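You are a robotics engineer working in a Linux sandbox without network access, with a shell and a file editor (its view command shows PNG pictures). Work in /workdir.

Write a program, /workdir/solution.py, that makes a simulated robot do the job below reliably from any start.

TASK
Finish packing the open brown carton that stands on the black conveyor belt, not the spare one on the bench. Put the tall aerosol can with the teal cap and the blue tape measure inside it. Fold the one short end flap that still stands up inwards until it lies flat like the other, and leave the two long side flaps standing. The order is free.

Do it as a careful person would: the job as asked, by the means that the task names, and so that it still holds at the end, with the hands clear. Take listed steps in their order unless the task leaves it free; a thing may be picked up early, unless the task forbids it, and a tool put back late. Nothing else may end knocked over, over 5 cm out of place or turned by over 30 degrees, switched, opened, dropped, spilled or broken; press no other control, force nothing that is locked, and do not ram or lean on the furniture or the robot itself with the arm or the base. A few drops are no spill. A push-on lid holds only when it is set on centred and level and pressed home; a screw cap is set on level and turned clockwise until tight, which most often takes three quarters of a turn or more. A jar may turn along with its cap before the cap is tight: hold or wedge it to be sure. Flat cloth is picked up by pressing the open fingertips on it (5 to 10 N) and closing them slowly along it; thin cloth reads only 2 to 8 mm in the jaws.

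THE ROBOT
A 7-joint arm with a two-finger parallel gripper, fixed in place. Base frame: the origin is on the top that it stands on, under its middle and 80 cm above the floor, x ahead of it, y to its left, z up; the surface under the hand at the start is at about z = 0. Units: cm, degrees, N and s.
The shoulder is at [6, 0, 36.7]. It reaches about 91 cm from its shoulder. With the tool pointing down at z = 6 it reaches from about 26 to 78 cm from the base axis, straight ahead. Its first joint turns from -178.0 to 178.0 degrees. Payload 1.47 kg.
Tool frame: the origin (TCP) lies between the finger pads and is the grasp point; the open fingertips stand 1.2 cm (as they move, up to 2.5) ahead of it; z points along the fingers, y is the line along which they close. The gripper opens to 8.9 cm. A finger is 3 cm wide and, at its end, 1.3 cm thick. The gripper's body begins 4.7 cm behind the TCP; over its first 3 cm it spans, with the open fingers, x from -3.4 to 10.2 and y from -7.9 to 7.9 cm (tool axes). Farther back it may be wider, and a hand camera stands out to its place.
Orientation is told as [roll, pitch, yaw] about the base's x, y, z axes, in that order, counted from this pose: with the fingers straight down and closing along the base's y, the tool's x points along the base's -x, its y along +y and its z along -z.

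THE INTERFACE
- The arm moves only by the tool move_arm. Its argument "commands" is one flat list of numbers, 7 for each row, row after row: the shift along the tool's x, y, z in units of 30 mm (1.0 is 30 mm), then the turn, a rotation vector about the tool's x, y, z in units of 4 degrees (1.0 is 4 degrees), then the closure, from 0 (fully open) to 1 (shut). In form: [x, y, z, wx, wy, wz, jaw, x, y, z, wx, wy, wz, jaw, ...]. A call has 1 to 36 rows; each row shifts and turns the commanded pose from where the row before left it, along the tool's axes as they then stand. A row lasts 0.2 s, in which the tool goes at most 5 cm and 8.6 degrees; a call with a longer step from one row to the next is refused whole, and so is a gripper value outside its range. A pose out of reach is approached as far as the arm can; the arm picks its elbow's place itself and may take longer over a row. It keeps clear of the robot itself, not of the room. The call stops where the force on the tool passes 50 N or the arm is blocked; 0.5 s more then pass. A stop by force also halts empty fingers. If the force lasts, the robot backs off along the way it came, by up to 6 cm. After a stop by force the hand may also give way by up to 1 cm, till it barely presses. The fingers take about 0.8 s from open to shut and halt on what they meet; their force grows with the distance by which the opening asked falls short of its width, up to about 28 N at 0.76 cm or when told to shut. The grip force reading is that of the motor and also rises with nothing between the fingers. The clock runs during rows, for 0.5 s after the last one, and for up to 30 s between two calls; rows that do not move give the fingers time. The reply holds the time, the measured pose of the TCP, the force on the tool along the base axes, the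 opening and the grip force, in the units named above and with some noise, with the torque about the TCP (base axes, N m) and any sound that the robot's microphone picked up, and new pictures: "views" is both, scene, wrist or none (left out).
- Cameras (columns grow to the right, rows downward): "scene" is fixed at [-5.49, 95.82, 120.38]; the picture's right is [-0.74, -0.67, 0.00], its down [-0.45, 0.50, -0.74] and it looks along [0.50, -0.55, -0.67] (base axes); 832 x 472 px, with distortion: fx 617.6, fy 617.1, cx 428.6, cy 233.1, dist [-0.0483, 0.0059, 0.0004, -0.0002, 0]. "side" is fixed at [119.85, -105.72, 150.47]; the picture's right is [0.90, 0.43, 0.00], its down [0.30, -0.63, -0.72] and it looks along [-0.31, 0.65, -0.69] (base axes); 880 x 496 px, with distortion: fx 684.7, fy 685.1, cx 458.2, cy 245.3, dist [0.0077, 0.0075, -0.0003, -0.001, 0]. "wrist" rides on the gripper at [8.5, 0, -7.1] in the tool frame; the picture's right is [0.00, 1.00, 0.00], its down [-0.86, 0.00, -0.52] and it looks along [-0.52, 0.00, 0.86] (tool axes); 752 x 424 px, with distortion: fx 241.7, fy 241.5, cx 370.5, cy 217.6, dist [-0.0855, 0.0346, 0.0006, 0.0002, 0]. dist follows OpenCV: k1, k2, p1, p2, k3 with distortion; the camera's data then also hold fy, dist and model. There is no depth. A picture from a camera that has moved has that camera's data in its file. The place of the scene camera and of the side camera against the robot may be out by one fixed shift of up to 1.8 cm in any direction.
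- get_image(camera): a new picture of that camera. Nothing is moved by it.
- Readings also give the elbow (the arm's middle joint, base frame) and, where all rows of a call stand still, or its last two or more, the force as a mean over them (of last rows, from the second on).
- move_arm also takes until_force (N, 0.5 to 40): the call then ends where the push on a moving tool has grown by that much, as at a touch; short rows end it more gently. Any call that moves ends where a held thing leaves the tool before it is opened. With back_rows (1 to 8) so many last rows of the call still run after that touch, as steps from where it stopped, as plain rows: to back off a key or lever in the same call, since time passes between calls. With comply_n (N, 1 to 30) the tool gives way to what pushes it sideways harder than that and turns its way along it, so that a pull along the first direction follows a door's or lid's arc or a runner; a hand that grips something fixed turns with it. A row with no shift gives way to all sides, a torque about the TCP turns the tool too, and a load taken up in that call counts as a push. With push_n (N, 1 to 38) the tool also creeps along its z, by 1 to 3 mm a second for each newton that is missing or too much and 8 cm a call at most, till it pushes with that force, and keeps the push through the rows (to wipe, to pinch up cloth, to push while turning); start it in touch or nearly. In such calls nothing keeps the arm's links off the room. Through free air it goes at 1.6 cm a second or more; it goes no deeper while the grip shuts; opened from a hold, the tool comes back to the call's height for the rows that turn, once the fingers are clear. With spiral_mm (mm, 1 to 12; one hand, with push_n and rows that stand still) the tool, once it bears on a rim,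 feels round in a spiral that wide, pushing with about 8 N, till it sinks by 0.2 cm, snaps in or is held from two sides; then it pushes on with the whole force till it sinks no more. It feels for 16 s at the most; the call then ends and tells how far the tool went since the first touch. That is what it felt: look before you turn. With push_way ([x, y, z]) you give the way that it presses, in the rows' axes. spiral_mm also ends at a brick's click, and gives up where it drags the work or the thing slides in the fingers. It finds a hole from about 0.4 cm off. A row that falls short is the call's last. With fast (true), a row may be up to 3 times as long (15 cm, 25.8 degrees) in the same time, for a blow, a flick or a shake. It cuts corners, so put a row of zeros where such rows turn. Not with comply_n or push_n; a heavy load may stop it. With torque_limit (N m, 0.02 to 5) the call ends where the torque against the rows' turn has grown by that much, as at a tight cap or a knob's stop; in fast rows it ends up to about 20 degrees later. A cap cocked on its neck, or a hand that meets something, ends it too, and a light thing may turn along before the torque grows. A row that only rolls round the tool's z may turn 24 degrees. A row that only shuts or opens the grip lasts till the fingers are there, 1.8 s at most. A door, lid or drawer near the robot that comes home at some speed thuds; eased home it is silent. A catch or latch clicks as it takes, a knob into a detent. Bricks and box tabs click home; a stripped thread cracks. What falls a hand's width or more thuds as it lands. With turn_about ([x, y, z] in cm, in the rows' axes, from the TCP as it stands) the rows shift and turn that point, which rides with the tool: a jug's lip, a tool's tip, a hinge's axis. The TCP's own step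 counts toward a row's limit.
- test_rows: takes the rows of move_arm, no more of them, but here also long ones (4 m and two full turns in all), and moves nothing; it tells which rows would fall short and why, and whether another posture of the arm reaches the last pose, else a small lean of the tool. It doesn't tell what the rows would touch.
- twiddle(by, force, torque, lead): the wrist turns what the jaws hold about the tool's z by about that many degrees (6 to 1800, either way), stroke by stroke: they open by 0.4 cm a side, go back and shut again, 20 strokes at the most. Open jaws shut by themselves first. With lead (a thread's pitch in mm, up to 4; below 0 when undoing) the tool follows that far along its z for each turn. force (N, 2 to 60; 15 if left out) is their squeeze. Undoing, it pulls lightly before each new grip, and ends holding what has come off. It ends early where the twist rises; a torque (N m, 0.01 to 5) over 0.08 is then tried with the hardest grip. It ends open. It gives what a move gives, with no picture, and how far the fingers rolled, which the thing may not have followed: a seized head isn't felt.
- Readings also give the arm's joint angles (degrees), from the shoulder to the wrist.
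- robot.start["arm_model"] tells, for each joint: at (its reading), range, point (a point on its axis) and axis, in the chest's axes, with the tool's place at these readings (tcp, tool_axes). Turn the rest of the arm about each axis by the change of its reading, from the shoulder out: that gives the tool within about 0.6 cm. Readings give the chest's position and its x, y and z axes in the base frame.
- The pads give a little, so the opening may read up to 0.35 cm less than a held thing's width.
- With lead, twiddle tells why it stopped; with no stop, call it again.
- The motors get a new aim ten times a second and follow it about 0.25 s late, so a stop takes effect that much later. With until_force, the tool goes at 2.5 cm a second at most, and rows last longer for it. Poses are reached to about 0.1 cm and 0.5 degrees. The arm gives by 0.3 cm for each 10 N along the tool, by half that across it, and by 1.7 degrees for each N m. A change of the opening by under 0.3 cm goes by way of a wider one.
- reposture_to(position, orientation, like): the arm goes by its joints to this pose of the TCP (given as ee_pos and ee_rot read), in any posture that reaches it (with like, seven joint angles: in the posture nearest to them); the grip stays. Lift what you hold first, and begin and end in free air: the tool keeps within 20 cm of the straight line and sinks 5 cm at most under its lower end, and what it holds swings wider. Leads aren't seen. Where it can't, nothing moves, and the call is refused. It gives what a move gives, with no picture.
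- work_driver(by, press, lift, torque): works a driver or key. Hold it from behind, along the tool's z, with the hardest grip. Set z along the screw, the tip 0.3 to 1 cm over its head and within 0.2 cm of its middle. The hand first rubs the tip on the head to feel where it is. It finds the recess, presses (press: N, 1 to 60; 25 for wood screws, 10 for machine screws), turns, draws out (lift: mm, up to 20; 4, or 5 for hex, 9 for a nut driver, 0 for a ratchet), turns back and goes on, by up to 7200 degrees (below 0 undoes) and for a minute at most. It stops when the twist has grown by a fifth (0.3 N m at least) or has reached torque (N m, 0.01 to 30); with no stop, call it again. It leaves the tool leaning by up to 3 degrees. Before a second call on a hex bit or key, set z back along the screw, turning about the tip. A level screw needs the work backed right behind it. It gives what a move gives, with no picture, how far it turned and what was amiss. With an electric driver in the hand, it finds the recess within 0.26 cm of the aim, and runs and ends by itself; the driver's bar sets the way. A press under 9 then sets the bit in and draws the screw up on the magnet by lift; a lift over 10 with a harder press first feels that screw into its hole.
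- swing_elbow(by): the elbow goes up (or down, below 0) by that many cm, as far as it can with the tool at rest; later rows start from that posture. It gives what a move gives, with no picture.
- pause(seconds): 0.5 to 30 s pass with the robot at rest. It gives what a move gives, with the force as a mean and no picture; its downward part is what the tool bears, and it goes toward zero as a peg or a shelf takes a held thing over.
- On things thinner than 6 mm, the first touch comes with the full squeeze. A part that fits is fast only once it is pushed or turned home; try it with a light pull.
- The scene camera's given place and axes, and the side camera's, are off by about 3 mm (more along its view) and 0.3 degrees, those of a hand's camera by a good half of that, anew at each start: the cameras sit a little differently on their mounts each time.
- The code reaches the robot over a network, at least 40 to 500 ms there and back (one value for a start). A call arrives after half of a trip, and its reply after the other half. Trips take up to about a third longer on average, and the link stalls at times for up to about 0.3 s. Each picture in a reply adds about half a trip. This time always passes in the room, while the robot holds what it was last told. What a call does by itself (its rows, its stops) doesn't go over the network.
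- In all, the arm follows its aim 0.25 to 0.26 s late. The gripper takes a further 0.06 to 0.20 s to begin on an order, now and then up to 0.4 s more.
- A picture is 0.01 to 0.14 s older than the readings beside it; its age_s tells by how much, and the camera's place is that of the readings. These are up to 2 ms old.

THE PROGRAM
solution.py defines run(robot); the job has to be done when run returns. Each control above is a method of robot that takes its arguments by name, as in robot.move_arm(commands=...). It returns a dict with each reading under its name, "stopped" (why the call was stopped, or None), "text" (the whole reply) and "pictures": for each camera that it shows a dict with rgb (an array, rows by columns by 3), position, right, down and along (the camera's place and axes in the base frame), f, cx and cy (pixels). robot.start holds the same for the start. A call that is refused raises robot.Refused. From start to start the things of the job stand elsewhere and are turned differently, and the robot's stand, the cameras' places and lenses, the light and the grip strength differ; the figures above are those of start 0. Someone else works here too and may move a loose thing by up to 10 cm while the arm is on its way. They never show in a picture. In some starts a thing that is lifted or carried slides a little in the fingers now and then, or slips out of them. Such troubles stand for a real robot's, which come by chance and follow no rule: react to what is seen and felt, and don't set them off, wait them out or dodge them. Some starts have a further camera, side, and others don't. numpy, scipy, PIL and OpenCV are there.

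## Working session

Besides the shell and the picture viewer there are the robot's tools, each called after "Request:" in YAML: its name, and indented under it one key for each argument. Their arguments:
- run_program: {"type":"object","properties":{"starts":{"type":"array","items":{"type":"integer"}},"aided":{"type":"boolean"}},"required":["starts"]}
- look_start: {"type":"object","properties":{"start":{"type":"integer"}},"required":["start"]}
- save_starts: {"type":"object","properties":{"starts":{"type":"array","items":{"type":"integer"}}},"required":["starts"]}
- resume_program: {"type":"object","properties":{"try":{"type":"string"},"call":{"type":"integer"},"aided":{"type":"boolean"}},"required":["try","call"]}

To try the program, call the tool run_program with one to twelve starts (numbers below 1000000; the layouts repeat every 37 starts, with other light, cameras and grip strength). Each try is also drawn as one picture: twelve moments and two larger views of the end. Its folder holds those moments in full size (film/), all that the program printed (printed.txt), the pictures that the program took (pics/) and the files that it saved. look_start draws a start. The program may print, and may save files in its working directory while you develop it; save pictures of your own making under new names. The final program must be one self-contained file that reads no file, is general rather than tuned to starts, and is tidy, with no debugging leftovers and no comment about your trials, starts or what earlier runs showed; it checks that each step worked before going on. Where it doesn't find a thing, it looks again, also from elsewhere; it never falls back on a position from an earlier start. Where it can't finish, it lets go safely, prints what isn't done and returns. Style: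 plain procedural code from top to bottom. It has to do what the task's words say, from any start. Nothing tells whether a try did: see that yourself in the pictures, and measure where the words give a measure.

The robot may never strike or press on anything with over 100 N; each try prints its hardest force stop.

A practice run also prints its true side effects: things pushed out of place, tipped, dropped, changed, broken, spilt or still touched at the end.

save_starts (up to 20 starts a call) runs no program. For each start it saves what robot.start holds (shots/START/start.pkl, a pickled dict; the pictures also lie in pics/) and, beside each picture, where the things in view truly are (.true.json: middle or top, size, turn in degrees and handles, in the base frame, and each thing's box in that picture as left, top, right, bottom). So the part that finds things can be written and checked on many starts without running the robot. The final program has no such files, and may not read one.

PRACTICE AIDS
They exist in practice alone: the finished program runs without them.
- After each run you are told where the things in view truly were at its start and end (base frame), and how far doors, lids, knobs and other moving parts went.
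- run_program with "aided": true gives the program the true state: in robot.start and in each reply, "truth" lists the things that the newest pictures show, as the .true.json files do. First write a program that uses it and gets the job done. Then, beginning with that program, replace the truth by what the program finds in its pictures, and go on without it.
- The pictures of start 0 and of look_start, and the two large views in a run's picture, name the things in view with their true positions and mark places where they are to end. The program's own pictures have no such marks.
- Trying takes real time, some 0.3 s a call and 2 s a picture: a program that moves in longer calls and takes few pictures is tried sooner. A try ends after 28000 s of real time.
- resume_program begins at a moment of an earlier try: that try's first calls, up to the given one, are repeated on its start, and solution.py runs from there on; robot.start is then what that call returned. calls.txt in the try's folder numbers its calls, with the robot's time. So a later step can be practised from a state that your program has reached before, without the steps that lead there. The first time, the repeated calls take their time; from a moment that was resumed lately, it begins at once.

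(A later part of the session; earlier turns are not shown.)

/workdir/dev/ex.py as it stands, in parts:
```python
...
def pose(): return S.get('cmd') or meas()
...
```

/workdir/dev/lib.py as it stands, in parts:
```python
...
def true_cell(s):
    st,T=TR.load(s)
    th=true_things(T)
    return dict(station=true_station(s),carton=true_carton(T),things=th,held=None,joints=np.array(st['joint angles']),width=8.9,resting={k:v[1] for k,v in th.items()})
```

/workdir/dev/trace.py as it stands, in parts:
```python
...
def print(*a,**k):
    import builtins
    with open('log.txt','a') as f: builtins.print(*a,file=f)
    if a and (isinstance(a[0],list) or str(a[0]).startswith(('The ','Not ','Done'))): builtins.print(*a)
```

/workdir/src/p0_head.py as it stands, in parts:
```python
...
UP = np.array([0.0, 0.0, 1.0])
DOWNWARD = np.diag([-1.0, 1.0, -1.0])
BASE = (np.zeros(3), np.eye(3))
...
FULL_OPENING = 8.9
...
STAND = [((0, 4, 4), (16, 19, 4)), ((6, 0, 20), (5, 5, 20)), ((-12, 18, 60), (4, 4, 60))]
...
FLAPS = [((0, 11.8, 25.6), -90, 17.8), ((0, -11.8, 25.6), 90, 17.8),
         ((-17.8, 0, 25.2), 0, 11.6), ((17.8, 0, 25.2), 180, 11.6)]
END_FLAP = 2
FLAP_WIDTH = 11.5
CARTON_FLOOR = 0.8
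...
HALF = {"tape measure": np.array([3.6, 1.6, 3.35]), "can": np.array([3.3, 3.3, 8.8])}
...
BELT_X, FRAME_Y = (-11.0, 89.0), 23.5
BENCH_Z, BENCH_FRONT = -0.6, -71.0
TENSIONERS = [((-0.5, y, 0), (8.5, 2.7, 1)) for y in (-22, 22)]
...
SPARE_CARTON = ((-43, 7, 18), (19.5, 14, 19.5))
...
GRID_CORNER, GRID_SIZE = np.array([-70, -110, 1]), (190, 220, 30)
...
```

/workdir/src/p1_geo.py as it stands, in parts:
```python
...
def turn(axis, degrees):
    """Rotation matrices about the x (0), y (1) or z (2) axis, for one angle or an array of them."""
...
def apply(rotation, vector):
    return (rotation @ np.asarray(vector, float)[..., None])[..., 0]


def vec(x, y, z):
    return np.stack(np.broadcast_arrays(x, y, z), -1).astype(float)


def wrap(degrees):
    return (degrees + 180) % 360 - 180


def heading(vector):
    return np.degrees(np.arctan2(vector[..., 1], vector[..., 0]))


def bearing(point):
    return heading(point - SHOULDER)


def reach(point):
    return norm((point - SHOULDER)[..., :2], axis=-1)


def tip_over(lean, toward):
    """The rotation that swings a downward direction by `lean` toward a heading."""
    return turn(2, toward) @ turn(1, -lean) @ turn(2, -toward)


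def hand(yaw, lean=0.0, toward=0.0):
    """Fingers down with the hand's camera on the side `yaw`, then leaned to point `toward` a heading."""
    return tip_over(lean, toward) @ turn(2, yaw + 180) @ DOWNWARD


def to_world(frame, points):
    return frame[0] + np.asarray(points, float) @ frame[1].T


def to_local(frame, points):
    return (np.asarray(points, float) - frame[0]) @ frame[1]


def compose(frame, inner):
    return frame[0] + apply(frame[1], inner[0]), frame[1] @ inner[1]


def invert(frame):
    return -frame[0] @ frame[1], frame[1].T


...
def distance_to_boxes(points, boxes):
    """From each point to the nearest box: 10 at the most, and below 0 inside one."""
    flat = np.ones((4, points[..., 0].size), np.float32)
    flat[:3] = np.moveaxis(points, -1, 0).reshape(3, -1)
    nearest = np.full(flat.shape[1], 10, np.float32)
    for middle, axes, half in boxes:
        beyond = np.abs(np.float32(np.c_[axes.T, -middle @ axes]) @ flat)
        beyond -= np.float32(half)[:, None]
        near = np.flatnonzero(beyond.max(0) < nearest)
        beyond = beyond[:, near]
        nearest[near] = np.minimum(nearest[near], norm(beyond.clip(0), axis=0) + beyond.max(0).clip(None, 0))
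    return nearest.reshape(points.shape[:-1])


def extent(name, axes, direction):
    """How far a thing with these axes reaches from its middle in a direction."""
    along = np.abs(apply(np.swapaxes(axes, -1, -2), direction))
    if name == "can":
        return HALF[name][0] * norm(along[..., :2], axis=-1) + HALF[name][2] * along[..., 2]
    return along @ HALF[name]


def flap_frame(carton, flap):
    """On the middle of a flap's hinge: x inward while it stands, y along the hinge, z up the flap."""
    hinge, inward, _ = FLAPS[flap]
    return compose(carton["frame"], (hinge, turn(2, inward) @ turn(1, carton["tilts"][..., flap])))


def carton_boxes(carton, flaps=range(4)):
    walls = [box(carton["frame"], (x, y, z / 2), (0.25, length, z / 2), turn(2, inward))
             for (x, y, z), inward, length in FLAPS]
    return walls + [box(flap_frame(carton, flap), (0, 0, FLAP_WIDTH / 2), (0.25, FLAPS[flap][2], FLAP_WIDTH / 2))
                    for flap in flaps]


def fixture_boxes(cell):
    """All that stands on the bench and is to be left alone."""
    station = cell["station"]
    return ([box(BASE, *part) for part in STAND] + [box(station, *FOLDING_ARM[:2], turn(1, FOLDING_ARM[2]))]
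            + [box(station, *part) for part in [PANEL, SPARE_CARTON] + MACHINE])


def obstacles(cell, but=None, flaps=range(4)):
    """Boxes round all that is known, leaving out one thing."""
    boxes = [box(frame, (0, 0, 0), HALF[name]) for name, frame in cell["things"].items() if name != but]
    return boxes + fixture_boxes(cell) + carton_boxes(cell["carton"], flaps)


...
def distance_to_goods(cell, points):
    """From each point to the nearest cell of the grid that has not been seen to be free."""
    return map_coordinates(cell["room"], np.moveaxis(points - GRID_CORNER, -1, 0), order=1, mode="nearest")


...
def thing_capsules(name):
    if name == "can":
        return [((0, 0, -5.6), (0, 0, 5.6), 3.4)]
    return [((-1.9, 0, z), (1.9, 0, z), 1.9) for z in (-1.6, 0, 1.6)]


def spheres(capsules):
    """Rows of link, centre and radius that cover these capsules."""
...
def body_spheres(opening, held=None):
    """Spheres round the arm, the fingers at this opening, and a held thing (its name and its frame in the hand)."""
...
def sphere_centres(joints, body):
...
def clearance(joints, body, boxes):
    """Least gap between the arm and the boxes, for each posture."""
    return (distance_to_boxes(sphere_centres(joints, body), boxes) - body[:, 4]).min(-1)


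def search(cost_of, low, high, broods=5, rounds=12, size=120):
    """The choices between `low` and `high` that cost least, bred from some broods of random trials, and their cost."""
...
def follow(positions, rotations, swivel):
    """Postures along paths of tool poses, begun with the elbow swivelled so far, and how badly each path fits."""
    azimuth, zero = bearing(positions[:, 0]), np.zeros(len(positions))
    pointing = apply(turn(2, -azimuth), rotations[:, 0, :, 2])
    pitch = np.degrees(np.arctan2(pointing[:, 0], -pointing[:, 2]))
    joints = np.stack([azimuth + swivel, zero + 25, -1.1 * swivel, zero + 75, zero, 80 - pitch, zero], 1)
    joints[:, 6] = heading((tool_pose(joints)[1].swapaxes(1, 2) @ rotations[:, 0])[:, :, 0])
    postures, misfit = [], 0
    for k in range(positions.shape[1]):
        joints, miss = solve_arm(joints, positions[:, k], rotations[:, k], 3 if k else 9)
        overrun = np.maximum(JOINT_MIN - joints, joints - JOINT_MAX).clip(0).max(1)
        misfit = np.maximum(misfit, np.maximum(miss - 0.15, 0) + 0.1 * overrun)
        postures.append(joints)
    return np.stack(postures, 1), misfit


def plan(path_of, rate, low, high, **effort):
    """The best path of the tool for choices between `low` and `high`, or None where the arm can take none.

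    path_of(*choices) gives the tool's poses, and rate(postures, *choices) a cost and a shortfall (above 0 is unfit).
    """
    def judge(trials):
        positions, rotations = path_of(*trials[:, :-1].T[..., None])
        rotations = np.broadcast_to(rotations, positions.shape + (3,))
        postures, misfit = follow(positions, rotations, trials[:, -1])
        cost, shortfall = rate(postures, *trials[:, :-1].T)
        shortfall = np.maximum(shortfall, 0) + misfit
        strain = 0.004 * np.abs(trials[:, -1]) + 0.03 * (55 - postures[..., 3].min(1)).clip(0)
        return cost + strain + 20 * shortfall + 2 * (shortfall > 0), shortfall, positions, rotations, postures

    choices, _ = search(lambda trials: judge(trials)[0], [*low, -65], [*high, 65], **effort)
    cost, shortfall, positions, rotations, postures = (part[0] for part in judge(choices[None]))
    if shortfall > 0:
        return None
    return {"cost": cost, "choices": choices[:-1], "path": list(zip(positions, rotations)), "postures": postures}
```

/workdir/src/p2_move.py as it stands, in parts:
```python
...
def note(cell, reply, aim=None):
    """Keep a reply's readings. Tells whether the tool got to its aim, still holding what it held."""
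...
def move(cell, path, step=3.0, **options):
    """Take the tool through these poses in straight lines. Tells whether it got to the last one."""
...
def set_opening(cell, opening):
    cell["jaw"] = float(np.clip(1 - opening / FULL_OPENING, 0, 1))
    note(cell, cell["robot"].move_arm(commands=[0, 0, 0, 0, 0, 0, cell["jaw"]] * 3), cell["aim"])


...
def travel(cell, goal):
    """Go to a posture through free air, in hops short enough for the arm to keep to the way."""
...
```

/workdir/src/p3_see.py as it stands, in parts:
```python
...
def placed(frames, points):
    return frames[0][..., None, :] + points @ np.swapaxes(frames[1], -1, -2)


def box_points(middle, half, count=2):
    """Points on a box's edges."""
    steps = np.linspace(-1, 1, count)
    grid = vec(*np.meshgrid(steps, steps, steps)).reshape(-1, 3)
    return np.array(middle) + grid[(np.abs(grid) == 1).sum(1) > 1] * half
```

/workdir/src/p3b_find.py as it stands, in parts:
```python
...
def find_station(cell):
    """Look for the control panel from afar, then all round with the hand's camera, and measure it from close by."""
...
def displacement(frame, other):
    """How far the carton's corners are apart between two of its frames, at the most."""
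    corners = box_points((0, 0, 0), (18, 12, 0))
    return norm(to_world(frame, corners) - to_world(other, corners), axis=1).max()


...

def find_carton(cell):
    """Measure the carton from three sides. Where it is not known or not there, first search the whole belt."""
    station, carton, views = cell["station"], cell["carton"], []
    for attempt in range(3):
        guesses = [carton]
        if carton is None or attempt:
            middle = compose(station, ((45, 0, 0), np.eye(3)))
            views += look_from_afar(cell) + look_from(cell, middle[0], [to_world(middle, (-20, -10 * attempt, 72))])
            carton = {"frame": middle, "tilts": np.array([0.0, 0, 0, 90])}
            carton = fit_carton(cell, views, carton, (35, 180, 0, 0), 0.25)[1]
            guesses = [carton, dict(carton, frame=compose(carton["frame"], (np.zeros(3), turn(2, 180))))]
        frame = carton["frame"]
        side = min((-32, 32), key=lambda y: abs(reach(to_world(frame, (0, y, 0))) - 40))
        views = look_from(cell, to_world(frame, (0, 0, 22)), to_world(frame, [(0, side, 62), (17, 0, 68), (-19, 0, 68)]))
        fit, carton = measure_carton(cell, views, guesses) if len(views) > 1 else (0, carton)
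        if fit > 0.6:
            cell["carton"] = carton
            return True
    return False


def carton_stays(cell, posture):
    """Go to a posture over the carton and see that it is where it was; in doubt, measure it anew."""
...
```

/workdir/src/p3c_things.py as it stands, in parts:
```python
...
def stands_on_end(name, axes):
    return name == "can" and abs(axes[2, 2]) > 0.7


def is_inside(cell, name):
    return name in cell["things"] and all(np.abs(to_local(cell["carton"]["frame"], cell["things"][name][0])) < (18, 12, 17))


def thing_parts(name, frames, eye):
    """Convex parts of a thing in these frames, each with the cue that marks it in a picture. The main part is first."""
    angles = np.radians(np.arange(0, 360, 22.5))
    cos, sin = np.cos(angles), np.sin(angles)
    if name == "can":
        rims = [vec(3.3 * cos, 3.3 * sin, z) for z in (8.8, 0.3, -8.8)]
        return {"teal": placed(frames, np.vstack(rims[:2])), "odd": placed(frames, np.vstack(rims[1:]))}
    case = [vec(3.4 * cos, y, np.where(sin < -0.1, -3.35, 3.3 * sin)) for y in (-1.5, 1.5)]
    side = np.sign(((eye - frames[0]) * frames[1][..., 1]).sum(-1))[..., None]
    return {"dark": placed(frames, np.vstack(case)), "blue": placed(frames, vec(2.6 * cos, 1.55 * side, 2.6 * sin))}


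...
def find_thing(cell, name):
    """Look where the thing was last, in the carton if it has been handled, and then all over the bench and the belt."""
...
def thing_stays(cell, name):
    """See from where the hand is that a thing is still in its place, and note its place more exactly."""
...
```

```bash
cd /workdir; cat > src/p4_work.py <<'E'


# ---------------------------------------------------------------- picking and placing

def held_width(held):
    return 2 * extent(held[0], held[1][1], [0, 1, 0])


def gap_to_goods(cell, postures, body):
    return (distance_to_goods(cell, sphere_centres(postures, body)) - body[:, 4]).min((1, 2))


def plan_grasp(cell, name):
    """A way down onto a thing that stands or lies there. The hand leans only where it has to."""
    middle, axes = frame = cell["things"][name]
    sides = heading(axes[:, max(k for k in range(3) if abs(axes[2, k]) < 0.7)])
    boxes, rise = obstacles(cell, but=name), np.linspace(0, 1, 6)
    body = body_spheres(FULL_OPENING)
    load = spheres([(0, *to_world(frame, [a, b]), radius) for a, b, radius in thing_capsules(name)])
    lowest = 0.0 if name == "can" else 2.4 - extent(name, axes, UP)

    def grip(spin, lean):
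        yaw = bearing(middle) + spin
        if not stands_on_end(name, axes):
            yaw = sides + 90 * np.round((yaw - sides) / 90)
        rotation = hand(yaw, lean, yaw)
        under_palm = (extent(name, axes, rotation[..., 2]) - 3.9) / -rotation[..., 2, 2]
        return middle + vec(0, 0, np.maximum(under_palm, lowest)), rotation

    def shifts(drift):
        return apply(turn(2, bearing(middle)), vec(-drift * rise ** 3, 0, 20 * rise))

    def path_of(spin, lean, drift):
        position, rotation = grip(spin, lean)
        return position + shifts(drift), rotation

    def rate(postures, spin, lean, drift):
        width = 2 * extent(name, axes, grip(spin, lean)[1][..., 1])
        lifted = load[:, 1:4] + shifts(drift[:, None])[:, 2:, None]
        gap = np.minimum(clearance(postures, body, boxes).min(1), distance_to_boxes(lifted, boxes).min((1, 2)))
        room = np.minimum(gap, gap_to_goods(cell, postures[:, :4], body))
        cost = 0.06 * np.abs(lean) + 0.03 * drift + 0.6 * width + 0.002 * np.abs(spin)
        return cost - 0.4 * np.minimum(room, 3) - 2 * np.minimum(room, 0.5), np.maximum(-1 - gap, width - 7.5)

    return plan(path_of, rate, [-180, -50, 0], [180, 50, 12])


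def plan_setting(cell, held, frame, area, height, judge_spot):
    """A way down from a height that sets a held thing within an area (two corners) of a frame, as low as the arm gets.

    judge_spot(postures, body, x, y) gives a further cost and gap.
    """
    name, in_hand = held
    boxes, body = obstacles(cell, but=name), body_spheres(min(held_width(held) + 1.5, FULL_OPENING), held)
    resting = cell["things"][name][1]
    camera_side = heading((resting @ in_hand[1].T)[:, 0])
    rise = np.linspace(0, 1, 8) ** 1.3

    def path_of(x, y, fall, spin, lean, toward, entry):
        spot = to_world(frame, vec(x, y, fall))
        azimuth = bearing(spot)
        axes = turn(2, azimuth + spin - camera_side) @ resting
        axes = tip_over(entry * rise ** 2, azimuth) @ tip_over(lean, azimuth + toward) @ axes
        middle = spot + vec(0, 0, extent(name, axes, UP) + rise * (height - fall))
        return compose((middle, axes), invert(in_hand))

    def rate(postures, x, y, fall, spin, lean, toward, entry):
        cost, gap = judge_spot(postures, body, x, y)
        gap = np.minimum(gap, clearance(postures, body, boxes).min(1))
        return cost + fall + 0.04 * np.abs(lean) + 0.01 * entry - 1.5 * np.minimum(gap, 2.2), 0.9 - gap

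    most = 5 if stands_on_end(name, resting) else 25
    return plan(path_of, rate, [*area[0], 0, -165, -most, -90, 0], [*area[1], 0.7 * height, 165, most, 90, height],
                broods=12, rounds=18)


def plan_packing(cell, held):
    """The tape measure goes to one side of the opening, to leave room for the can."""
    floor = compose(cell["carton"]["frame"], ((-5.7, 0, CARTON_FLOOR), np.eye(3)))
    aside = 0.3 if held[0] == "tape measure" else 0.0
    return plan_setting(cell, held, floor, [(-9.5, -9.5), (9.5, 9.5)], 41.5,
                        lambda postures, body, x, y: (-aside * np.minimum(np.hypot(x, y), 6), 10))


def plan_parking(cell, held):
    """A free place on the front of the bench where a thing can be gripped anew from straight above."""
    bench = compose(cell["station"], ((0, BENCH_FRONT, BENCH_Z), np.eye(3)))

    def judge_spot(postures, body, x, y):
        return 0.2 * np.abs(reach(to_world(bench, vec(x, y, 0))) - 60), gap_to_goods(cell, postures[:, :5], body) + 0.5

    return plan_setting(cell, held, bench, [(-40, 6), (60, 24)], 20, judge_spot)


def pick(cell, name):
    """Take a thing up, looking again on the way down. Tells whether it is in the hand."""
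    set_opening(cell, FULL_OPENING)
    planned, grasp = cell["things"][name], plan_grasp(cell, name)
    if grasp is None or not travel(cell, grasp["postures"][-1]):
        return False
    path = grasp["path"]
    if thing_stays(cell, name) and move(cell, path[:1:-1], until_force=6) and thing_stays(cell, name):
        seen = cell["things"][name]
        path = [compose(seen, compose(invert(planned), pose)) for pose in path]
        held = name, compose(invert(path[0]), seen)
        if move(cell, path[2::-1], until_force=6):
            set_opening(cell, 0)
            if abs(cell["width"] - held_width(held)) < 0.9:
                cell["held"] = held
            else:
                set_opening(cell, FULL_OPENING)
    rise_along(cell, path)
    return cell["held"] is not None


def rise_along(cell, path):
    """Go to the top of a path that leads upward, also where a held thing is lost on the way."""
    for _ in range(2):
        if move(cell, [pose for pose in path if pose[0][2] > cell["pose"][0][2] + 1], step=2):
            break


def set_down(cell, way):
    """From the top of a planned way: lower the held thing till it bears, let go and come back up."""
    name, in_hand = held = cell["held"]
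    path = way["path"]
    bottom, axes = path[0]
    above = [pose for pose in path[::-1] if pose[0][2] > bottom[2] + 3] + [(bottom + 2.5 * UP, axes)]
    if move(cell, above, until_force=5):
        move(cell, [(bottom - 1.5 * UP * (way["choices"][2] < 1.2), axes)], step=0.25, until_force=2)
    landed = cell["held"] is not None and cell["pose"][0][2] < bottom[2] + 5
    if landed:
        cell["things"][name] = compose(cell["pose"], in_hand)
        cell["held"] = None
        set_opening(cell, held_width(held) + 1.5)
    rise_along(cell, path)
    return landed


def put_in(cell):
    """Carry the held thing over the carton and set it down inside."""
    for _ in range(4):
        way = plan_packing(cell, cell["held"])
        if way and carton_stays(cell, way["postures"][-1]) and cell["held"] and set_down(cell, way):
            return True
        if not cell["held"]:
            break
    return False


def park(cell):
    """Set the held thing down on the bench."""
    way = plan_parking(cell, cell["held"])
    return way is not None and travel(cell, way["postures"][-1]) and set_down(cell, way)


def pack(cell, name):
    """Get one thing into the carton; where it is missed or lost on the way, look for it and start anew."""
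    missing = 0
    for _ in range(12):
        if cell["held"]:
            park(cell)
            continue
        set_opening(cell, FULL_OPENING)
        if not find_thing(cell, name):
            missing += 1
            if missing == 2:
                break
        elif is_inside(cell, name):
            break
        elif pick(cell, name):
            leaning = cell["pose"][1][2, 2] > -np.cos(np.radians(10))
            if not (leaning and reach(cell["things"][name][0]) > 68):
                put_in(cell)


# ---------------------------------------------------------------- sliding the carton and folding its flap

def plan_sliding(cell, flap, goal=None):
    """A way to pinch a standing flap and slide the carton to a goal frame; with no goal, well within reach."""
    carton, station = cell["carton"], cell["station"]
    origin, axes = carton["frame"]
    hinge, fixtures = flap_frame(carton, flap), fixture_boxes(cell)
    own = carton_boxes(dict(carton, frame=BASE))
    body, part = body_spheres(3.5), np.array([0, 0, 0.2, 0.4, 0.6, 0.8, 1, 1])
    outline = box_points((0, 0, 0.5), (18, 12, 0), 9)[:32]
    sides = [((30, y, 0), (70, 10, 5)) for y in (-FRAME_Y - 11.5, FRAME_Y + 11.5)]
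    bounds = [[box(station, *limit)] for limit in TENSIONERS + sides + [SPARE_CARTON]] + [fixtures[:len(STAND)]]
    margins = [min(distance_to_boxes(to_world(carton["frame"], outline), bound).min() - 0.5, 2) for bound in bounds]

    def frames(x, y, spin, part):
        return origin + vec(x * part, y * part, 0), turn(2, spin * part) @ axes

    def path_of(along, bite, side, lean, x, y, spin):
        rotation = hand(np.where(side < 0, -90, 90), lean, 90)
        position = vec(0, along, FLAP_WIDTH - bite) - 8 * rotation[..., 2] * np.array([1, 0, 0, 0, 0, 0, 0, 1])[:, None]
        return compose(frames(x, y, spin, part), compose(invert(carton["frame"]), compose(hinge, (position, rotation))))

    def rate(postures, along, bite, side, lean, x, y, spin):
        places, turns = frames(x[:, None], y[:, None], spin[:, None], part)
        centres = sphere_centres(postures, body)
        riding = (centres - places[..., None, :]) @ turns
        gap = np.minimum(distance_to_boxes(centres, fixtures) - 2, distance_to_boxes(riding, own)) - body[:, 4]
        arm_of_grip = to_world(hinge, vec(0, along, 0)) - origin
        lever = np.abs(np.cross(arm_of_grip, vec(x, y, 0))[:, 2]) / (np.hypot(x, y) + 0.1)
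        cost, shortfall = 0.1 * lever + 0.02 * np.abs(lean) - 0.8 * bite, 0.7 - gap.min((1, 2))
        if goal is None:
            swept = placed(frames(x[:, None], y[:, None], spin[:, None], np.linspace(0.1, 1, 10)), outline)
            for bound, margin in zip(bounds, margins):
                shortfall = np.maximum(shortfall, margin - distance_to_boxes(swept, bound).min((1, 2)))
            shortfall = np.maximum(shortfall, BELT_X[0] + 10 - to_local(station, places[:, -1])[:, 0])
            cost += 0.6 * (reach(places[:, -1] - 6 * turns[:, -1, :, 0]) - 49).clip(0)
            cost += 0.03 * np.hypot(x, y) + 0.06 * np.abs(spin)
        return cost, shortfall

    length = FLAPS[flap][2] - 2
    low, high = [-60, -60, -60], [60, 60, 60]
    if goal is not None:
        low = high = [*(goal[0] - origin)[:2], wrap(heading(goal[1][:, 0]) - heading(axes[:, 0]))]
    return plan(path_of, rate, [-length, 1.6, -1, -65, *low], [length, 3.2, 1, 65, *high], broods=16, rounds=24)


def best_sliding(cell, goal=None, flaps=(0, 1, END_FLAP)):
    ways = [plan_sliding(cell, flap, goal) for flap in flaps if abs(cell["carton"]["tilts"][flap]) < 25]
    return min(filter(None, ways), key=lambda way: way["cost"], default=None)


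def slide_carton(cell, goal=None):
    """Slide the carton by one of its flaps, then see where it has got to."""
    way = best_sliding(cell, goal)
    set_opening(cell, 4.5)
    if way is None or not carton_stays(cell, way["postures"][0]):
        return
    path = way["path"]
    if move(cell, path[:2], until_force=5):
        set_opening(cell, 0)
        if 0.15 < cell["width"] < 1:
            grip = compose(invert(cell["aim"]), cell["carton"]["frame"])
            move(cell, path[2:-1], step=0.6, until_force=9)
            x, y, _ = compose(cell["aim"], grip)[0]
            yaw = heading(compose(cell["aim"], grip)[1][:, 0])
            cell["carton"]["frame"] = vec(x, y, cell["station"][0][2]), turn(2, yaw)
        set_opening(cell, 3.5)
    position, rotation = cell["aim"]
    move(cell, [(position - 8 * rotation[:, 2], rotation)], step=1.5)
    find_carton(cell)


def plan_fold(cell):
    """A way for the shut fingertips to come down behind the end flap and lay it over, round its hinge."""
    carton = cell["carton"]
    hinge = compose(carton["frame"], (FLAPS[END_FLAP][0], np.eye(3)))
    boxes, body = obstacles(cell, flaps=(0, 1, 3)), body_spheres(0)
    standing = carton_boxes(carton, [END_FLAP])[-1:]
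    first = carton["tilts"][END_FLAP] - 22
    angles = np.radians(np.r_[first, np.linspace(first, 90, 8), 90])
    lift = np.r_[7, np.zeros(8), 17]

    def path_of(along, radius, spin, lean, toward, back):
        azimuth = bearing(hinge[0])
        rotation = hand(azimuth + spin, lean, azimuth + toward)
        tip = to_world(hinge, vec(radius * np.sin(angles), along, radius * np.cos(angles) + lift))
        tip = tip - back[..., None] * lift[:, None] * (turn(2, azimuth) @ [1, 0, 0])
        under = 0.25 + 1.5 * np.abs(rotation[..., 2, 0]) + 1.3 * np.abs(rotation[..., 2, 1])
        return tip - 2.4 * rotation[..., 2] + vec(0, 0, under * np.sin(angles).clip(0)), rotation

    def rate(postures, along, radius, spin, lean, toward, back):
        gap = np.minimum(clearance(postures, body, boxes).min(1), clearance(postures[:, :2], body, standing).min(1) + 0.5)
        return 0.04 * np.abs(lean) + 0.05 * np.abs(along) + 0.3 * np.abs(radius - 8.5) - np.minimum(gap, 3), 1.2 - gap

    return plan(path_of, rate, [-8, 7, -165, -50, -90, 0], [8, 9.8, 165, 50, 90, 0.6], broods=12, rounds=18)


def fold(cell):
    """Lay the end flap flat and press it a little farther, as card springs back. Then see how it lies."""
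    way = plan_fold(cell)
    set_opening(cell, 0)
    if way is None or not carton_stays(cell, way["postures"][0]):
        return
    path = way["path"]
    flat, axes = path[-2]
    if move(cell, path[:-2], until_force=8):
        move(cell, [(flat, axes), (flat - 0.8 * UP, axes)], step=0.12, until_force=2.5)
        move(cell, [(cell["aim"][0] + UP, axes)], step=0.12)
        cell["carton"]["tilts"][END_FLAP] = 90
    move(cell, [(cell["aim"][0] + 3 * UP, axes), path[-1]], step=2)
    find_carton(cell)


def can_work_here(cell):
    """Whether the flap can be folded and both things set right down on the carton's floor where it stands."""
    trial = dict(cell, things={})
    for name, half in HALF.items():
        trial["things"][name] = BASE
        held = name, compose(invert((vec(0, 0, half[2] - 3.9), DOWNWARD)), BASE)
        way = plan_packing(trial, held)
        if way is None or way["choices"][2] > 1:
            return False
        trial["things"][name] = compose(way["path"][0], held[1])
    return plan_fold(trial) is not None
E
cat > src/p5_run.py <<'E'


# ---------------------------------------------------------------- the job

def is_folded(cell):
    return abs(cell["carton"]["tilts"][END_FLAP] - 90) < 10


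def fold_flap(cell):
    for _ in range(4):
        if not is_folded(cell) and not cell["held"]:
            fold(cell)


def run(robot):
    cell = {"robot": robot, "jaw": 0.0, "held": None, "station": None, "carton": None, "things": {},
            "free": np.zeros(GRID_SIZE, bool)}
    note(cell, robot.start)
    if not (find_station(cell) and find_carton(cell)):
        print("Not done: the carton on the conveyor was not found, so nothing is packed or folded.")
        return

    home = cell["carton"]["frame"]
    slid = not can_work_here(cell)
    if slid:
        for _ in range(3):
            slide_carton(cell)
            if displacement(home, cell["carton"]["frame"]) > 3 and can_work_here(cell):
                break

    for name in HALF:
        pack(cell, name)

    if not slid or best_sliding(cell, home, flaps=(0, 1)):
        fold_flap(cell)
    for _ in range(4):
        if slid and displacement(home, cell["carton"]["frame"]) > 2.5:
            slide_carton(cell, home)
    fold_flap(cell)

    faults = [f"the {name} was not seen in the carton" for name in HALF if not is_inside(cell, name)]
    faults += ["the end flap does not lie flat"] * (not is_folded(cell))
    print("Not done: " + "; ".join(faults) + "." if faults else "Done: both things are packed and the flap lies flat.")
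E
sed -i 's/^CORNERS = .*$//' src/p0_head.py
cat > dev/t4.py <<'E'
import sys; sys.path.insert(0,'/workdir/dev')
from lib import *
def job(s):
    cell=true_cell(s); cell['things']={}; t=time.time()
    ok=can_work_here(cell); f=plan_fold(cell); c=cell['carton']['frame']
    out=f"{s:2d} at {to_local(cell['station'],c[0])[:2]} yaw {wrap(heading(c[1][:,0])-heading(cell['station'][1][:,0])):.0f} r {reach(c[0]):.0f} work {ok} fold {None if f is None else (round(f['cost'],1),f['choices'])}"
    if not ok:
        ws=[plan_sliding(cell,k) for k in range(3)]; out+='\n     '+str([w and round(w['cost'],1) for w in ws])
        w=min(filter(None,ws),key=lambda w:w['cost'],default=None)
        if w:
            x,y,a=w['choices'][4:]; cell['carton']['frame']=(c[0]+[x,y,0],turn(2,a)@c[1]); g=cell['carton']['frame']
            out+=f" {w['choices']} -> {to_local(cell['station'],g[0])[:2]} r {reach(g[0]):.0f} work {can_work_here(cell)} back {[ (lambda w:w and round(w['cost'],1))(plan_sliding(cell,k,c)) for k in range(3)]}"
    return out+' %.0fs'%(time.time()-t)
if __name__=='__main__':
    from multiprocessing import Pool
    L=[int(x) for x in sys.argv[1:]] or [s for s in range(37) if s!=21]
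    for o in Pool(2).imap(job,L): print(o,flush=True)
E
OMP_NUM_THREADS=1 OPENBLAS_NUM_THREADS=1 python dev/t4.py 2>&1 | sed 's/np.float64//g;s/np.float32//g;s/array//g'
```

```text
 0 at [36.6 -1.2] yaw 59 r 87 work False fold None
     [(3.2), None, (4.8)] [ -8.    2.5   0.4  25.  -37.3  -2.3  27. ] -> [-0.7 -3.5] r 56 work True back [(-1.2), None, (0.2)] 30s
 1 at [45.3 -2.8] yaw -32 r 41 work False fold ((-1.5), ([  2.3,   9.8, 125.2,  -7. ,  -8.3,   0.3]))
     [(-2.4), (-2.4), (-2.4)] [-2.5  3.1  0.9  0.  -0.4  0.8 -0.2] -> [45.6 -2. ] r 41 work False back [(-2.6), (-2.6), (-1.1)] 37s
 2 at [28.2 -3.5] yaw 146 r 79 work False fold None
     [(-1.1), None, None] [  5.3   3.1  -0.1 -15.  -27.8 -18.9   0.7] -> [  0.4 -22.4] r 45 work True back [(-2.2), None, None] 27s
 3 at [53.6 -5.9] yaw -23 r 44 work True fold ((-1.8), ([  3.7,   9.8, -34.5,  -0.3,  10.3,   0.2])) 7s
 4 at [54.5  0.4] yaw -168 r 50 work False fold None
     [(-2.1), (-1.8), None] [ 15.8   3.2  -0.6  -0.2   0.8 -11.1  -0.1] -> [47.2 -8. ] r 43 work True back [(-2.6), (-2.4), None] 30s
 5 at [51.  -0.2] yaw 33 r 47 work True fold ((-2.0), ([  0.1,   9.7,  43.5,   0. , -39.2,   0.2])) 7s
 6 at [45.7 -2.8] yaw 126 r 42 work True fold ((-2.0), ([ -0. ,   9.8, -39.9,   0. ,  58.1,   0.5])) 7s
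 7 at [54.3  2.4] yaw 35 r 51 work True fold ((-1.9), ([ 0. ,  8.7, 41.1,  0.1, 39.7,  0.3])) 8s
 8 at [51.7 -2.2] yaw 130 r 47 work True fold None 8s
 9 at [40.9  1.7] yaw -135 r 37 work True fold ((-2.0), ([ -0. ,   9.8,  23.9,  -0. , -71.6,   0.4])) 9s
10 at [34.9 -6.8] yaw 14 r 81 work False fold ((-1.1), ([ -0. ,   8.6, -21. ,  32.7,  -4.8,   0.3]))
     [(6.6), (7.4), (7.1)] [ -9.1   2.3   1.   25.1 -14.9  34.7  -0.3] -> [-0.1  7.1] r 64 work False back [(-1.3), (-0.9), (-0.8)] 22s
11 at [28.6  6.9] yaw 63 r 83 work False fold ((-0.7), ([  -2.7,    8.6, -141.1,   41.9,    1.7,    0.2]))
     [(0.4), (3.8), (2.6)] [-12.9   3.2   0.   11.4 -28.7  12.8  23.9] -> [-0.8 -4.3] r 54 work True back [(-2.0), (0.7), (-0.9)] 27s
12 at [59.1  4.2] yaw -164 r 56 work True fold ((-0.0), ([ -2.4,   9.8,   5.3,  22.2, -10. ,   0.4])) 9s
13 at [51.6  9. ] yaw -176 r 49 work True fold ((-0.9), ([-2. ,  9.4, -8.6, 11.8,  3.1,  0.4])) 8s
14 at [55.7 -2. ] yaw -86 r 51 work True fold ((-1.8), ([-0.3,  9. , 72.3,  3.8, -9.2,  0.5])) 8s
15 at [43.3 -1.6] yaw -97 r 34 work True fold ((-1.9), ([ 2.5,  9.8, 53.1, -0. , 25.4,  0.2])) 8s
16 at [61.3 -3.9] yaw 23 r 57 work True fold ((-1.7), ([  0.9,   9.3, -58. ,  10.9,  -1.5,   0.3])) 9s
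17 at [52.  -2.8] yaw 134 r 48 work True fold ((-1.7), ([  0.4,   9.8, -34.6,   5.7,  16.6,   0.5])) 9s
18 at [28.8 -3.3] yaw -18 r 80 work False fold None
     [None, (2.0), (0.9)] [ -7.3   3.2   1.    5.6 -29.7  -1.9  19.1] -> [-0.8 -5.2] r 55 work True back [None, (-1.4), (-2.0)] 30s
19 at [62.   0.7] yaw -44 r 58 work True fold ((-1.8), ([ -0.8,   8.8, -65.3,   4.1, -16.2,   0.5])) 8s
20 at [25.3  2.6] yaw 45 r 86 work False fold ((-0.9), ([ 0. ,  8.8,  4.2, 43.5,  0.2,  0.2]))
     [(8.0), (11.1), None] [-12.9   2.4   0.8  19.6 -26.   -6.8  42. ] -> [-0.8 -4.2] r 64 work False back [(-1.2), (-0.3), None] 27s
22 at [48.8  5.4] yaw -12 r 46 work True fold ((-1.9), ([  1.1,   9.8, -38.1,  -0. ,  83.8,   0.2])) 9s
23 at [30.7 -0.1] yaw -38 r 83 work False fold None
     [None, None, (4.0)] [ -4.6   2.6   0.5  21.  -31.2  -5.2  38.1] -> [-0.5 -5.3] r 55 work True back [None, None, (-1.8)] 25s
24 at [49.   7.3] yaw -6 r 46 work True fold ((-1.9), ([  0.4,   9.6, -31.1,  -0.1, -54.9,   0.2])) 7s
25 at [63.2  3.2] yaw -105 r 59 work False fold ((-0.9), ([  1.7,   9.8,  52.8,  24.6, -33.9,   0.3]))
     [None, (-2.0), (-1.1)] [ -6.7   3.2   0.9   0.8  -6.6 -11.2  -0. ] -> [50.6 -0.1] r 47 work True back [None, (-2.6), (-0.9)] 25s
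26 at [56.9  4.5] yaw 0 r 53 work True fold ((-1.9), ([ -0. ,   8.8, -14.4,   1.9,   8.8,   0.3])) 7s
27 at [52.   4.2] yaw -90 r 48 work True fold ((-1.8), ([  -0.4,    8.7, -119.3,    2.5,  -21.3,    0.5])) 8s
28 at [56.7  0.9] yaw -174 r 53 work False fold None
     [(-2.1), (-1.4), None] [ 14.6   3.2  -0.9   0.3  -0.1 -13.8  -0.4] -> [46.9 -8.7] r 43 work False back [(-2.6), (-2.1), None] 39s
29 at [45.1 -3.2] yaw 9 r 41 work False fold None
     [(-2.5), (-2.4), (-2.5)] [ 6.9  3.2  0.2 -1.2  1.4  0.9 -0. ] -> [46.8 -3.6] r 43 work False back [(-2.0), (-2.0), (-2.6)] 40s
30 at [41.9 -6.8] yaw -16 r 89 work False fold None
     [None, (3.2), (3.1)] [ -4.7   1.7   0.2  28.2 -42.8   2.   18.8] -> [-0.9 -4.8] r 55 work True back [None, (-0.6), (-0.6)] 35s
31 at [49.2  3.7] yaw -96 r 46 work True fold ((-2.0), ([  -0.1,    9.5, -124.8,   -0. ,   73.8,    0.5])) 11s
32 at [46.4 -1.8] yaw -72 r 37 work True fold ((-1.8), ([   3. ,    9.8, -103.6,    0. ,  -74.7,    0.2])) 11s
33 at [59.  -3.8] yaw -180 r 55 work False fold None
     [(-2.0), (-2.0), None] [ 15.8   3.2  -0.8   0.6  -2.4 -16.4   0.1] -> [ 45.7 -13.7] r 43 work True back [(-2.5), (-1.5), None] 39s
34 at [51.9 -0.5] yaw 89 r 52 work True fold ((-1.7), ([ -0.1,   9.3, -76.6,   7.6,  53.8,   0.5])) 10s
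35 at [55.5 -1.1] yaw 0 r 51 work True fold ((-2.0), ([ -0. ,   9.4,  -5.8,   0.1, -41. ,   0.4])) 9s
36 at [41.2 -4.8] yaw -158 r 37 work True fold ((-1.8), ([ -3.1,   9.7,  15.4,   1.1, -29.5,   0.3])) 10s
```

```bash
cd /workdir; sed -i 's/outline = box_points((0, 0, 0.5), (18, 12, 0), 9)\[:32\]/outline = np.unique(box_points((0, 0, 0.5), (18, 12, 0), 9), axis=0)/' src/p4_work.py
cat > dev/t5.py <<'E'
import sys; sys.path.insert(0,'/workdir/dev')
from lib import *
import lib
_search=search
def job(s):
    cell=true_cell(s); cell['things']={}; out=[]
    for rep in range(3):
        got={}
        def myplan(path_of,rate,low,high,**e):
            got['p']=path_of; got['r']=rate
            def sp(c,l,h,**k):
                r=_search(c,l,h,**k); got['c']=r[0]; return r
            lib.search=sp; r=plan(path_of,rate,low,high,**e); lib.search=_search; return r
        lib.plan=myplan; w=plan_fold(cell); lib.plan=plan
        c=got['c'][None]; P,R=got['p'](*c[:,:-1].T[...,None]); R=np.broadcast_to(R,P.shape+(3,)); q,mis=follow(P,R,c[:,-1])
        b=body_spheres(0); boxes=obstacles(cell,flaps=(0,1,3)); gaps=np.array([clearance(q[0],b,[x]) for x in boxes]); st=clearance(q[0,:2],b,carton_boxes(cell['carton'],[2])[-1:])
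        i,k=np.unravel_index(gaps.argmin(),gaps.shape)
        out.append(f"{s} {w is not None} {c[0]} mis {mis[0]:.2f} gap {gaps.min():.1f} box {i} step {k} standing {st} q0 {q[0,0].round()}")
    return '\n'.join(out)
if __name__=='__main__':
    from multiprocessing import Pool
    for o in Pool(2).imap(job,[int(x) for x in sys.argv[1:]]): print(o,flush=True)
E
OMP_NUM_THREADS=1 OPENBLAS_NUM_THREADS=1 python dev/t5.py 1 8 29 4 28 33 25 30
```

```text
1 False [  3.3   9.8 125.6  -0.  -38.5   0.2  -8.9] mis 0.01 gap 2.7 box 12 step 8 standing [5.4 1.9] q0 [  65.  -39.    8.  132.    5.   87. -122.]
1 False [  2.    9.8 126.    0.  -55.2   0.2  -8.8] mis 0.01 gap 4.0 box 12 step 8 standing [5.4 1.9] q0 [  64.  -41.    8.  133.    5.   88. -124.]
1 False [  3.2   9.8 -54.6  -0.   32.4   0.2  -8.8] mis 0.01 gap 2.8 box 12 step 8 standing [5.4 1.9] q0 [ 65. -39.   8. 132.   5.  87.  58.]
8 False [  2.1   9.8 -39.   -0.  -61.6   0.5   1.9] mis 0.01 gap 4.5 box 12 step 8 standing [4.7 1.9] q0 [32. 22. -2. 70.  1. 88. 35.]
8 True [  0.    9.5 141.4   6.   34.8   0.5   3. ] mis 0.00 gap 5.4 box 0 step 0 standing [4.3 1.8] q0 [  32.   19.   -3.   76.    5.   81. -146.]
8 True [  3.7   9.5 -38.9   1.8 -15.7   0.5   2.7] mis 0.00 gap 2.7 box 12 step 8 standing [4.4 1.8] q0 [31. 17. -3. 77.  1. 84. 34.]
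29 False [  0.2   9.2  12.9  -0.1 -90.    0.1   2.6] mis 0.03 gap 5.4 box 0 step 0 standing [5.2 1.7] q0 [ 43. -56.  -2. 141.  -1.  95. -12.]
29 False [-0.1  9.8 13.2  0.  30.2  0.1  3.1] mis 0.03 gap 5.4 box 0 step 0 standing [5.4 1.9] q0 [ 42. -56.  -2. 140.  -2.  96. -13.]
29 False [ -0.2   9.7  13.2  -0.3 -56.5   0.1   3.1] mis 0.03 gap 5.4 box 0 step 0 standing [5.4 1.9] q0 [ 42. -56.  -2. 140.  -2.  96. -14.]
4 False [ -5.1   8.4 -18.   10.8 -20.9   0.2  -1. ] mis 0.04 gap 0.6 box 3 step 0 standing [3.3 0.4] q0 [58. 44. -0. 40. -5. 86. 24.]
4 False [  -5.1    8.9 -131.3   13.4  -14.7    0.3    1.3] mis 0.02 gap 0.8 box 3 step 0 standing [3.6 0.3] q0 [ 60.  34.  -2.  56.  -3.  77. 138.]
4 False [ -5.5   8.6 -25.    7.8 -16.3   0.5  -1.6] mis 0.02 gap 0.5 box 13 step 8 standing [3.5 0.7] q0 [58. 41.  1. 44. -4. 88. 31.]
28 False [ -6.4   8.1  93.5  15.7 -29.6   0.3   1. ] mis 0.02 gap 0.2 box 3 step 0 standing [ 2.8 -0.2] q0 [ 61.  44.  -3.  42.  -7.  82. -85.]
28 False [ -7.1   8.3  91.7  15.8 -16.5   0.2   0.4] mis 0.02 gap 0.3 box 13 step 8 standing [ 3.  -0.2] q0 [ 60.  43.  -2.  43.  -5.  79. -84.]
28 False [ -6.6   8.4  93.2  16.3 -25.8   0.3  -5.1] mis 0.03 gap 0.3 box 3 step 0 standing [ 3.  -0.2] q0 [ 58.  44.   3.  42. -11.  81. -84.]
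33 False [ 5.8  9.6 16.5 23.8  5.1  0.4  3.3] mis 0.00 gap 0.5 box 3 step 0 standing [4.1 0.4] q0 [ 40.  34.  -1.  61.   6.  62. -24.]
33 False [ 5.9  8.8 20.3 19.5  4.1  0.2  0.8] mis 0.01 gap 0.5 box 3 step 0 standing [ 3.4 -0. ] q0 [ 40.  44.   0.  44.   3.  73. -26.]
33 False [ 6.4  8.4 13.4 18.8 -3.6  0.2  1. ] mis 0.02 gap 0.4 box 12 step 8 standing [ 3.1 -0. ] q0 [ 41.  44.  -1.  43.   1.  74. -19.]
25 True [  1.2   9.2  52.9  23.7 -31.    0.3  -2.5] mis 0.00 gap 2.4 box 13 step 8 standing [3.9 1.6] q0 [ 74.  26.  -2.  72. -15.  63. -43.]
25 True [  1.4   9.5  52.4  24.1 -33.5   0.3  -2.6] mis 0.00 gap 2.4 box 13 step 8 standing [4.3 1.8] q0 [ 74.  28.  -2.  69. -16.  65. -42.]
25 True [  1.1   9.8  52.6  23.1 -30.2   0.4  -2.9] mis 0.00 gap 2.4 box 13 step 8 standing [4.5 1.9] q0 [ 73.  26.  -1.  71. -14.  64. -43.]
30 False [ -1.    8.5  98.1  49.9 -31.2   0.1 -25.3] mis 0.10 gap 2.6 box 13 step 8 standing [4.8 2.1] q0 [ 45.  23.  -4.  88. -49.  37. -58.]
30 False [  2.5   7.8  21.4  49.5 -10.5   0.1   7.9] mis 0.08 gap 2.2 box 13 step 8 standing [3.9 1.8] q0 [ 55.  26. -20.  91. -13.  16.  -4.]
30 False [ -1.3   7.7   6.8  50.  -31.3   0.1 -21. ] mis 0.08 gap 2.3 box 13 step 8 standing [4.  1.8] q0 [ 47.  24.  -7.  89. -48.  35.  33.]
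```

```bash
cd /workdir; python - <<'E'
s=open('/workdir/src/p1_geo.py').read()
s=s.replace("np.maximum(miss - 0.15, 0)","np.maximum(miss - 0.5, 0)")
s=s.replace('''    choices, _ = search(lambda trials: judge(trials)[0], [*low, -65], [*high, 65], **effort)
    cost, shortfall, positions, rotations, postures = (part[0] for part in judge(choices[None]))
    if shortfall > 0:
        return None
    return {"cost": cost, "choices": choices[:-1], "path": list(zip(positions, rotations)), "postures": postures}
''','''    for _ in range(3):
        choices, _ = search(lambda trials: judge(trials)[0], [*low, -65], [*high, 65], **effort)
        cost, shortfall, positions, rotations, postures = (part[0] for part in judge(choices[None]))
        if shortfall <= 0:
            return {"cost": cost, "choices": choices[:-1], "path": list(zip(positions, rotations)), "postures": postures}
        if shortfall > 2:
            break
    return None
''')
open('/workdir/src/p1_geo.py','w').write(s)
s=open('/workdir/src/p4_work.py').read()
s=s.replace("- 49).clip(0)","- 47).clip(0)")
s=s.replace('''    """Slide the carton by one of its flaps, then see where it has got to."""
    way = best_sliding(cell, goal)
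    set_opening(cell, 4.5)
    if way is None or not carton_stays(cell, way["postures"][0]):
        return
''','''    """Slide the carton by one of its flaps, then see where it has got to. Tells whether there was a way to try."""
    way = best_sliding(cell, goal)
    if way is None or (goal is None and norm(way["choices"][4:6]) < 4):
        return False
    set_opening(cell, 4.5)
    if not carton_stays(cell, way["postures"][0]):
        return True
    cell["home"] = cell["home"] or cell["carton"]["frame"]
''')
s=s.replace('''            x, y, _ = compose(cell["aim"], grip)[0]
            yaw = heading(compose(cell["aim"], grip)[1][:, 0])
            cell["carton"]["frame"] = vec(x, y, cell["station"][0][2]), turn(2, yaw)
''','''            (x, y, _), axes = compose(cell["aim"], grip)
            place_carton(cell, dict(cell["carton"], frame=(vec(x, y, cell["station"][0][2]), turn(2, heading(axes[:, 0])))))
''')
s=s.replace('''    find_carton(cell)


def plan_fold''','''    find_carton(cell)
    return True


def plan_fold''')
open('/workdir/src/p4_work.py','w').write(s)
s=open('/workdir/src/p3b_find.py').read()
s=s.replace('''            cell["carton"] = carton
''','''            place_carton(cell, carton)
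''')
s=s.replace('''def find_carton(''','''def is_inside(cell, name):
    return name in cell["things"] and all(np.abs(to_local(cell["carton"]["frame"], cell["things"][name][0])) < (18, 12, 17))


def place_carton(cell, carton):
    """Note the carton's new place; what is in it has gone along."""
    for name, frame in cell["things"].items():
        if is_inside(cell, name):
            cell["things"][name] = compose(carton["frame"], compose(invert(cell["carton"]["frame"]), frame))
    cell["carton"] = carton


def find_carton(''')
open('/workdir/src/p3b_find.py','w').write(s)
s=open('/workdir/src/p3c_things.py').read()
a=s.index('def is_inside'); b=s.index('def thing_parts'); s=s[:a]+s[b:]
open('/workdir/src/p3c_things.py','w').write(s)
E
cat > src/p5_run.py <<'E'


# ---------------------------------------------------------------- the job

def is_folded(cell):
    return abs(cell["carton"]["tilts"][END_FLAP] - 90) < 10


def is_away(cell):
    return cell["home"] is not None and displacement(cell["home"], cell["carton"]["frame"]) > 2.5


def bring_within_reach(cell):
    for _ in range(4):
        if can_work_here(cell) or not slide_carton(cell):
            break


def fold_flap(cell):
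    for _ in range(4):
        if not is_folded(cell) and not cell["held"]:
            fold(cell)


def slide_back(cell):
    for _ in range(5):
        if is_away(cell) and not cell["held"]:
            slide_carton(cell, cell["home"])


def run(robot):
    cell = {"robot": robot, "jaw": 0.0, "held": None, "station": None, "carton": None, "home": None, "things": {},
            "free": np.zeros(GRID_SIZE, bool)}
    note(cell, robot.start)
    if not (find_station(cell) and find_carton(cell)):
        print("Not done: the carton on the conveyor was not found, so nothing is packed or folded.")
        return

    bring_within_reach(cell)
    for name in HALF:
        pack(cell, name)
    if not is_away(cell) or best_sliding(cell, cell["home"], flaps=(0, 1)):
        fold_flap(cell)
    slide_back(cell)
    fold_flap(cell)

    faults = [f"the {name} was not seen in the carton" for name in HALF if not is_inside(cell, name)]
    faults += ["the end flap does not lie flat"] * (not is_folded(cell))
    faults += ["the carton is not back in its place"] * int(is_away(cell))
    print("Not done: " + "; ".join(faults) + "." if faults else "Done: both things are packed and the flap lies flat.")
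E
cat > dev/t4.py <<'E'
import sys; sys.path.insert(0,'/workdir/dev')
from lib import *
def falls(cell):
    trial = dict(cell, things={}); o=[]
    for name, half in HALF.items():
        trial["things"][name] = BASE
        held = name, compose(invert((vec(0, 0, half[2] - 3.9), DOWNWARD)), BASE)
        way = plan_packing(trial, held); o.append(way and round(way['choices'][2],1))
        if way: trial["things"][name] = compose(way["path"][0], held[1])
        else: del trial['things'][name]
    return o,plan_fold(cell) is not None
def job(s):
    cell=true_cell(s); cell['things']={}; t=time.time()
    ok=can_work_here(cell); c=cell['carton']['frame']
    out=f"{s:2d} at {to_local(cell['station'],c[0])[:2]} yaw {wrap(heading(c[1][:,0])-heading(cell['station'][1][:,0])):.0f} r {reach(c[0]):.0f} work {ok} "
    if not ok:
        out+=str(falls(cell))
        ws=[plan_sliding(cell,k) for k in range(3)]; out+='\n     '+str([w and round(w['cost'],1) for w in ws])
        w=min(filter(None,ws),key=lambda w:w['cost'],default=None)
        if w:
            x,y,a=w['choices'][4:]; cell['carton']['frame']=(c[0]+[x,y,0],turn(2,a)@c[1]); g=cell['carton']['frame']
            out+=f" {w['choices']} -> {to_local(cell['station'],g[0])[:2]} r {reach(g[0]):.0f} {falls(cell)} back {[ (lambda w:w and round(w['cost'],1))(plan_sliding(cell,k,c)) for k in range(3)]}"
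    return out+' %.0fs'%(time.time()-t)
if __name__=='__main__':
    from multiprocessing import Pool
    L=[int(x) for x in sys.argv[1:]] or [s for s in range(37) if s!=21]
    for o in Pool(2).imap(job,L): print(o,flush=True)
E
OMP_NUM_THREADS=1 OPENBLAS_NUM_THREADS=1 python dev/t4.py 0 1 2 4 8 10 11 12 18 20 23 25 28 29 30 33 2>&1 | sed 's/np.float64//g;s/np.float32//g;s/array//g'
```

```text
 0 at [36.6 -1.2] yaw 59 r 87 work False ([(17.9), None], True)
     [(9.9), None, (10.9)] [ -9.1   2.7  -0.2  21.2 -22.1   0.4   6.2] -> [14.5 -0.8] r 69 ([(6.9), (0.2)], True) back [(-1.6), None, (-0.1)] 38s
 1 at [45.3 -2.8] yaw -32 r 41 work True  6s
 2 at [28.2 -3.5] yaw 146 r 79 work False ([(18.1), None], False)
     [(8.3), None, None] [ 15.8   2.2  -0.4  -6.2 -29.1   0.6  19.8] -> [-0.9 -2.9] r 57 ([(0.0), (0.0)], True) back [(-1.7), None, None] 43s
 4 at [54.5  0.4] yaw -168 r 50 work False ([(0.0), (0.0)], False)
     [(-0.4), (0.2), None] [  5.9   3.2  -0.1 -10.1  -0.1 -11.2  -0.7] -> [46.6 -7.5] r 42 ([(0.0), (0.0)], True) back [(-2.4), (-2.3), None] 51s
 8 at [51.7 -2.2] yaw 130 r 47 work True  6s
10 at [34.9 -6.8] yaw 14 r 81 work False ([(13.7), (4.5)], True)
     [(8.5), (8.8), (8.6)] [-12.9   2.5   0.7  18.8 -10.9  27.1   0.6] -> [8.1 4.6] r 67 ([(4.0), (0.0)], True) back [(-2.0), (-0.9), (-1.2)] 26s
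11 at [28.6  6.9] yaw 63 r 83 work False ([(15.2), None], True)
     [(5.3), (10.3), (8.1)] [-11.4   3.2   0.6  11.3 -25.7  15.6 -49.9] -> [-0.7 -0.3] r 57 ([(0.0), (0.1)], True) back [(-1.2), (0.5), (-0.2)] 33s
12 at [59.1  4.2] yaw -164 r 56 work True  6s
18 at [28.8 -3.3] yaw -18 r 80 work False ([(13.7), (24.9)], True)
     [None, (2.7), (2.9)] [ 13.    3.2   0.3  -0.7 -29.7  -1.9  17.5] -> [-0.8 -5.2] r 55 ([(0.0), (0.0)], True) back [None, (-1.5), (-2.0)] 32s
20 at [25.3  2.6] yaw 45 r 86 work False ([(19.5), None], True)
     [(12.3), (13.4), None] [ -9.3   2.1   0.4  25.1 -26.   -0.2 -30.1] -> [-0.7  2.4] r 69 ([(4.9), (0.1)], True) back [(-0.5), (-0.5), None] 35s
23 at [30.7 -0.1] yaw -38 r 83 work False ([(18.4), None], True)
     [None, (6.2), (5.1)] [ -8.    2.2   0.5  14.8 -31.7  -5.1  37.7] -> [-1.  -5.2] r 55 ([(0.0), (0.0)], True) back [None, (1.0), (-1.8)] 36s
25 at [63.2  3.2] yaw -105 r 59 work False ([(2.0), (0.0)], True)
     [None, (-1.6), (-0.1)] [ -4.2   2.7   1.   -0.8 -10.1 -11.8  -0. ] -> [47.8  1.9] r 44 ([(0.0), (0.0)], True) back [None, (-2.6), (-0.7)] 48s
28 at [56.7  0.9] yaw -174 r 53 work False ([(0.0), (0.0)], False)
     [(-0.5), (-1.0), None] [  8.4   3.    0.2   2.4  -0.8 -14.8   0.1] -> [45.7 -9. ] r 42 ([(0.0), (0.0)], True) back [(-2.5), (-2.1), None] 56s
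29 at [45.1 -3.2] yaw 9 r 41 work True  9s
30 at [41.9 -6.8] yaw -16 r 89 work False ([(28.7), None], True)
     [None, (4.3), (4.2)] [ -4.6   1.8  -0.2  28.8 -42.6   1.9  18.7] -> [-0.7 -4.9] r 55 ([(0.0), (0.0)], True) back [None, (-0.6), (-0.7)] 50s
33 at [59.  -3.8] yaw -180 r 55 work False ([(0.0), (4.9)], False)
     [(-1.6), (0.2), None] [ 15.2   3.2  -0.1   0.4  -5.  -15.1  -0. ] -> [ 44.8 -10.9] r 41 ([(0.0), (0.0)], True) back [(-2.2), (-1.4), None] 51s
```

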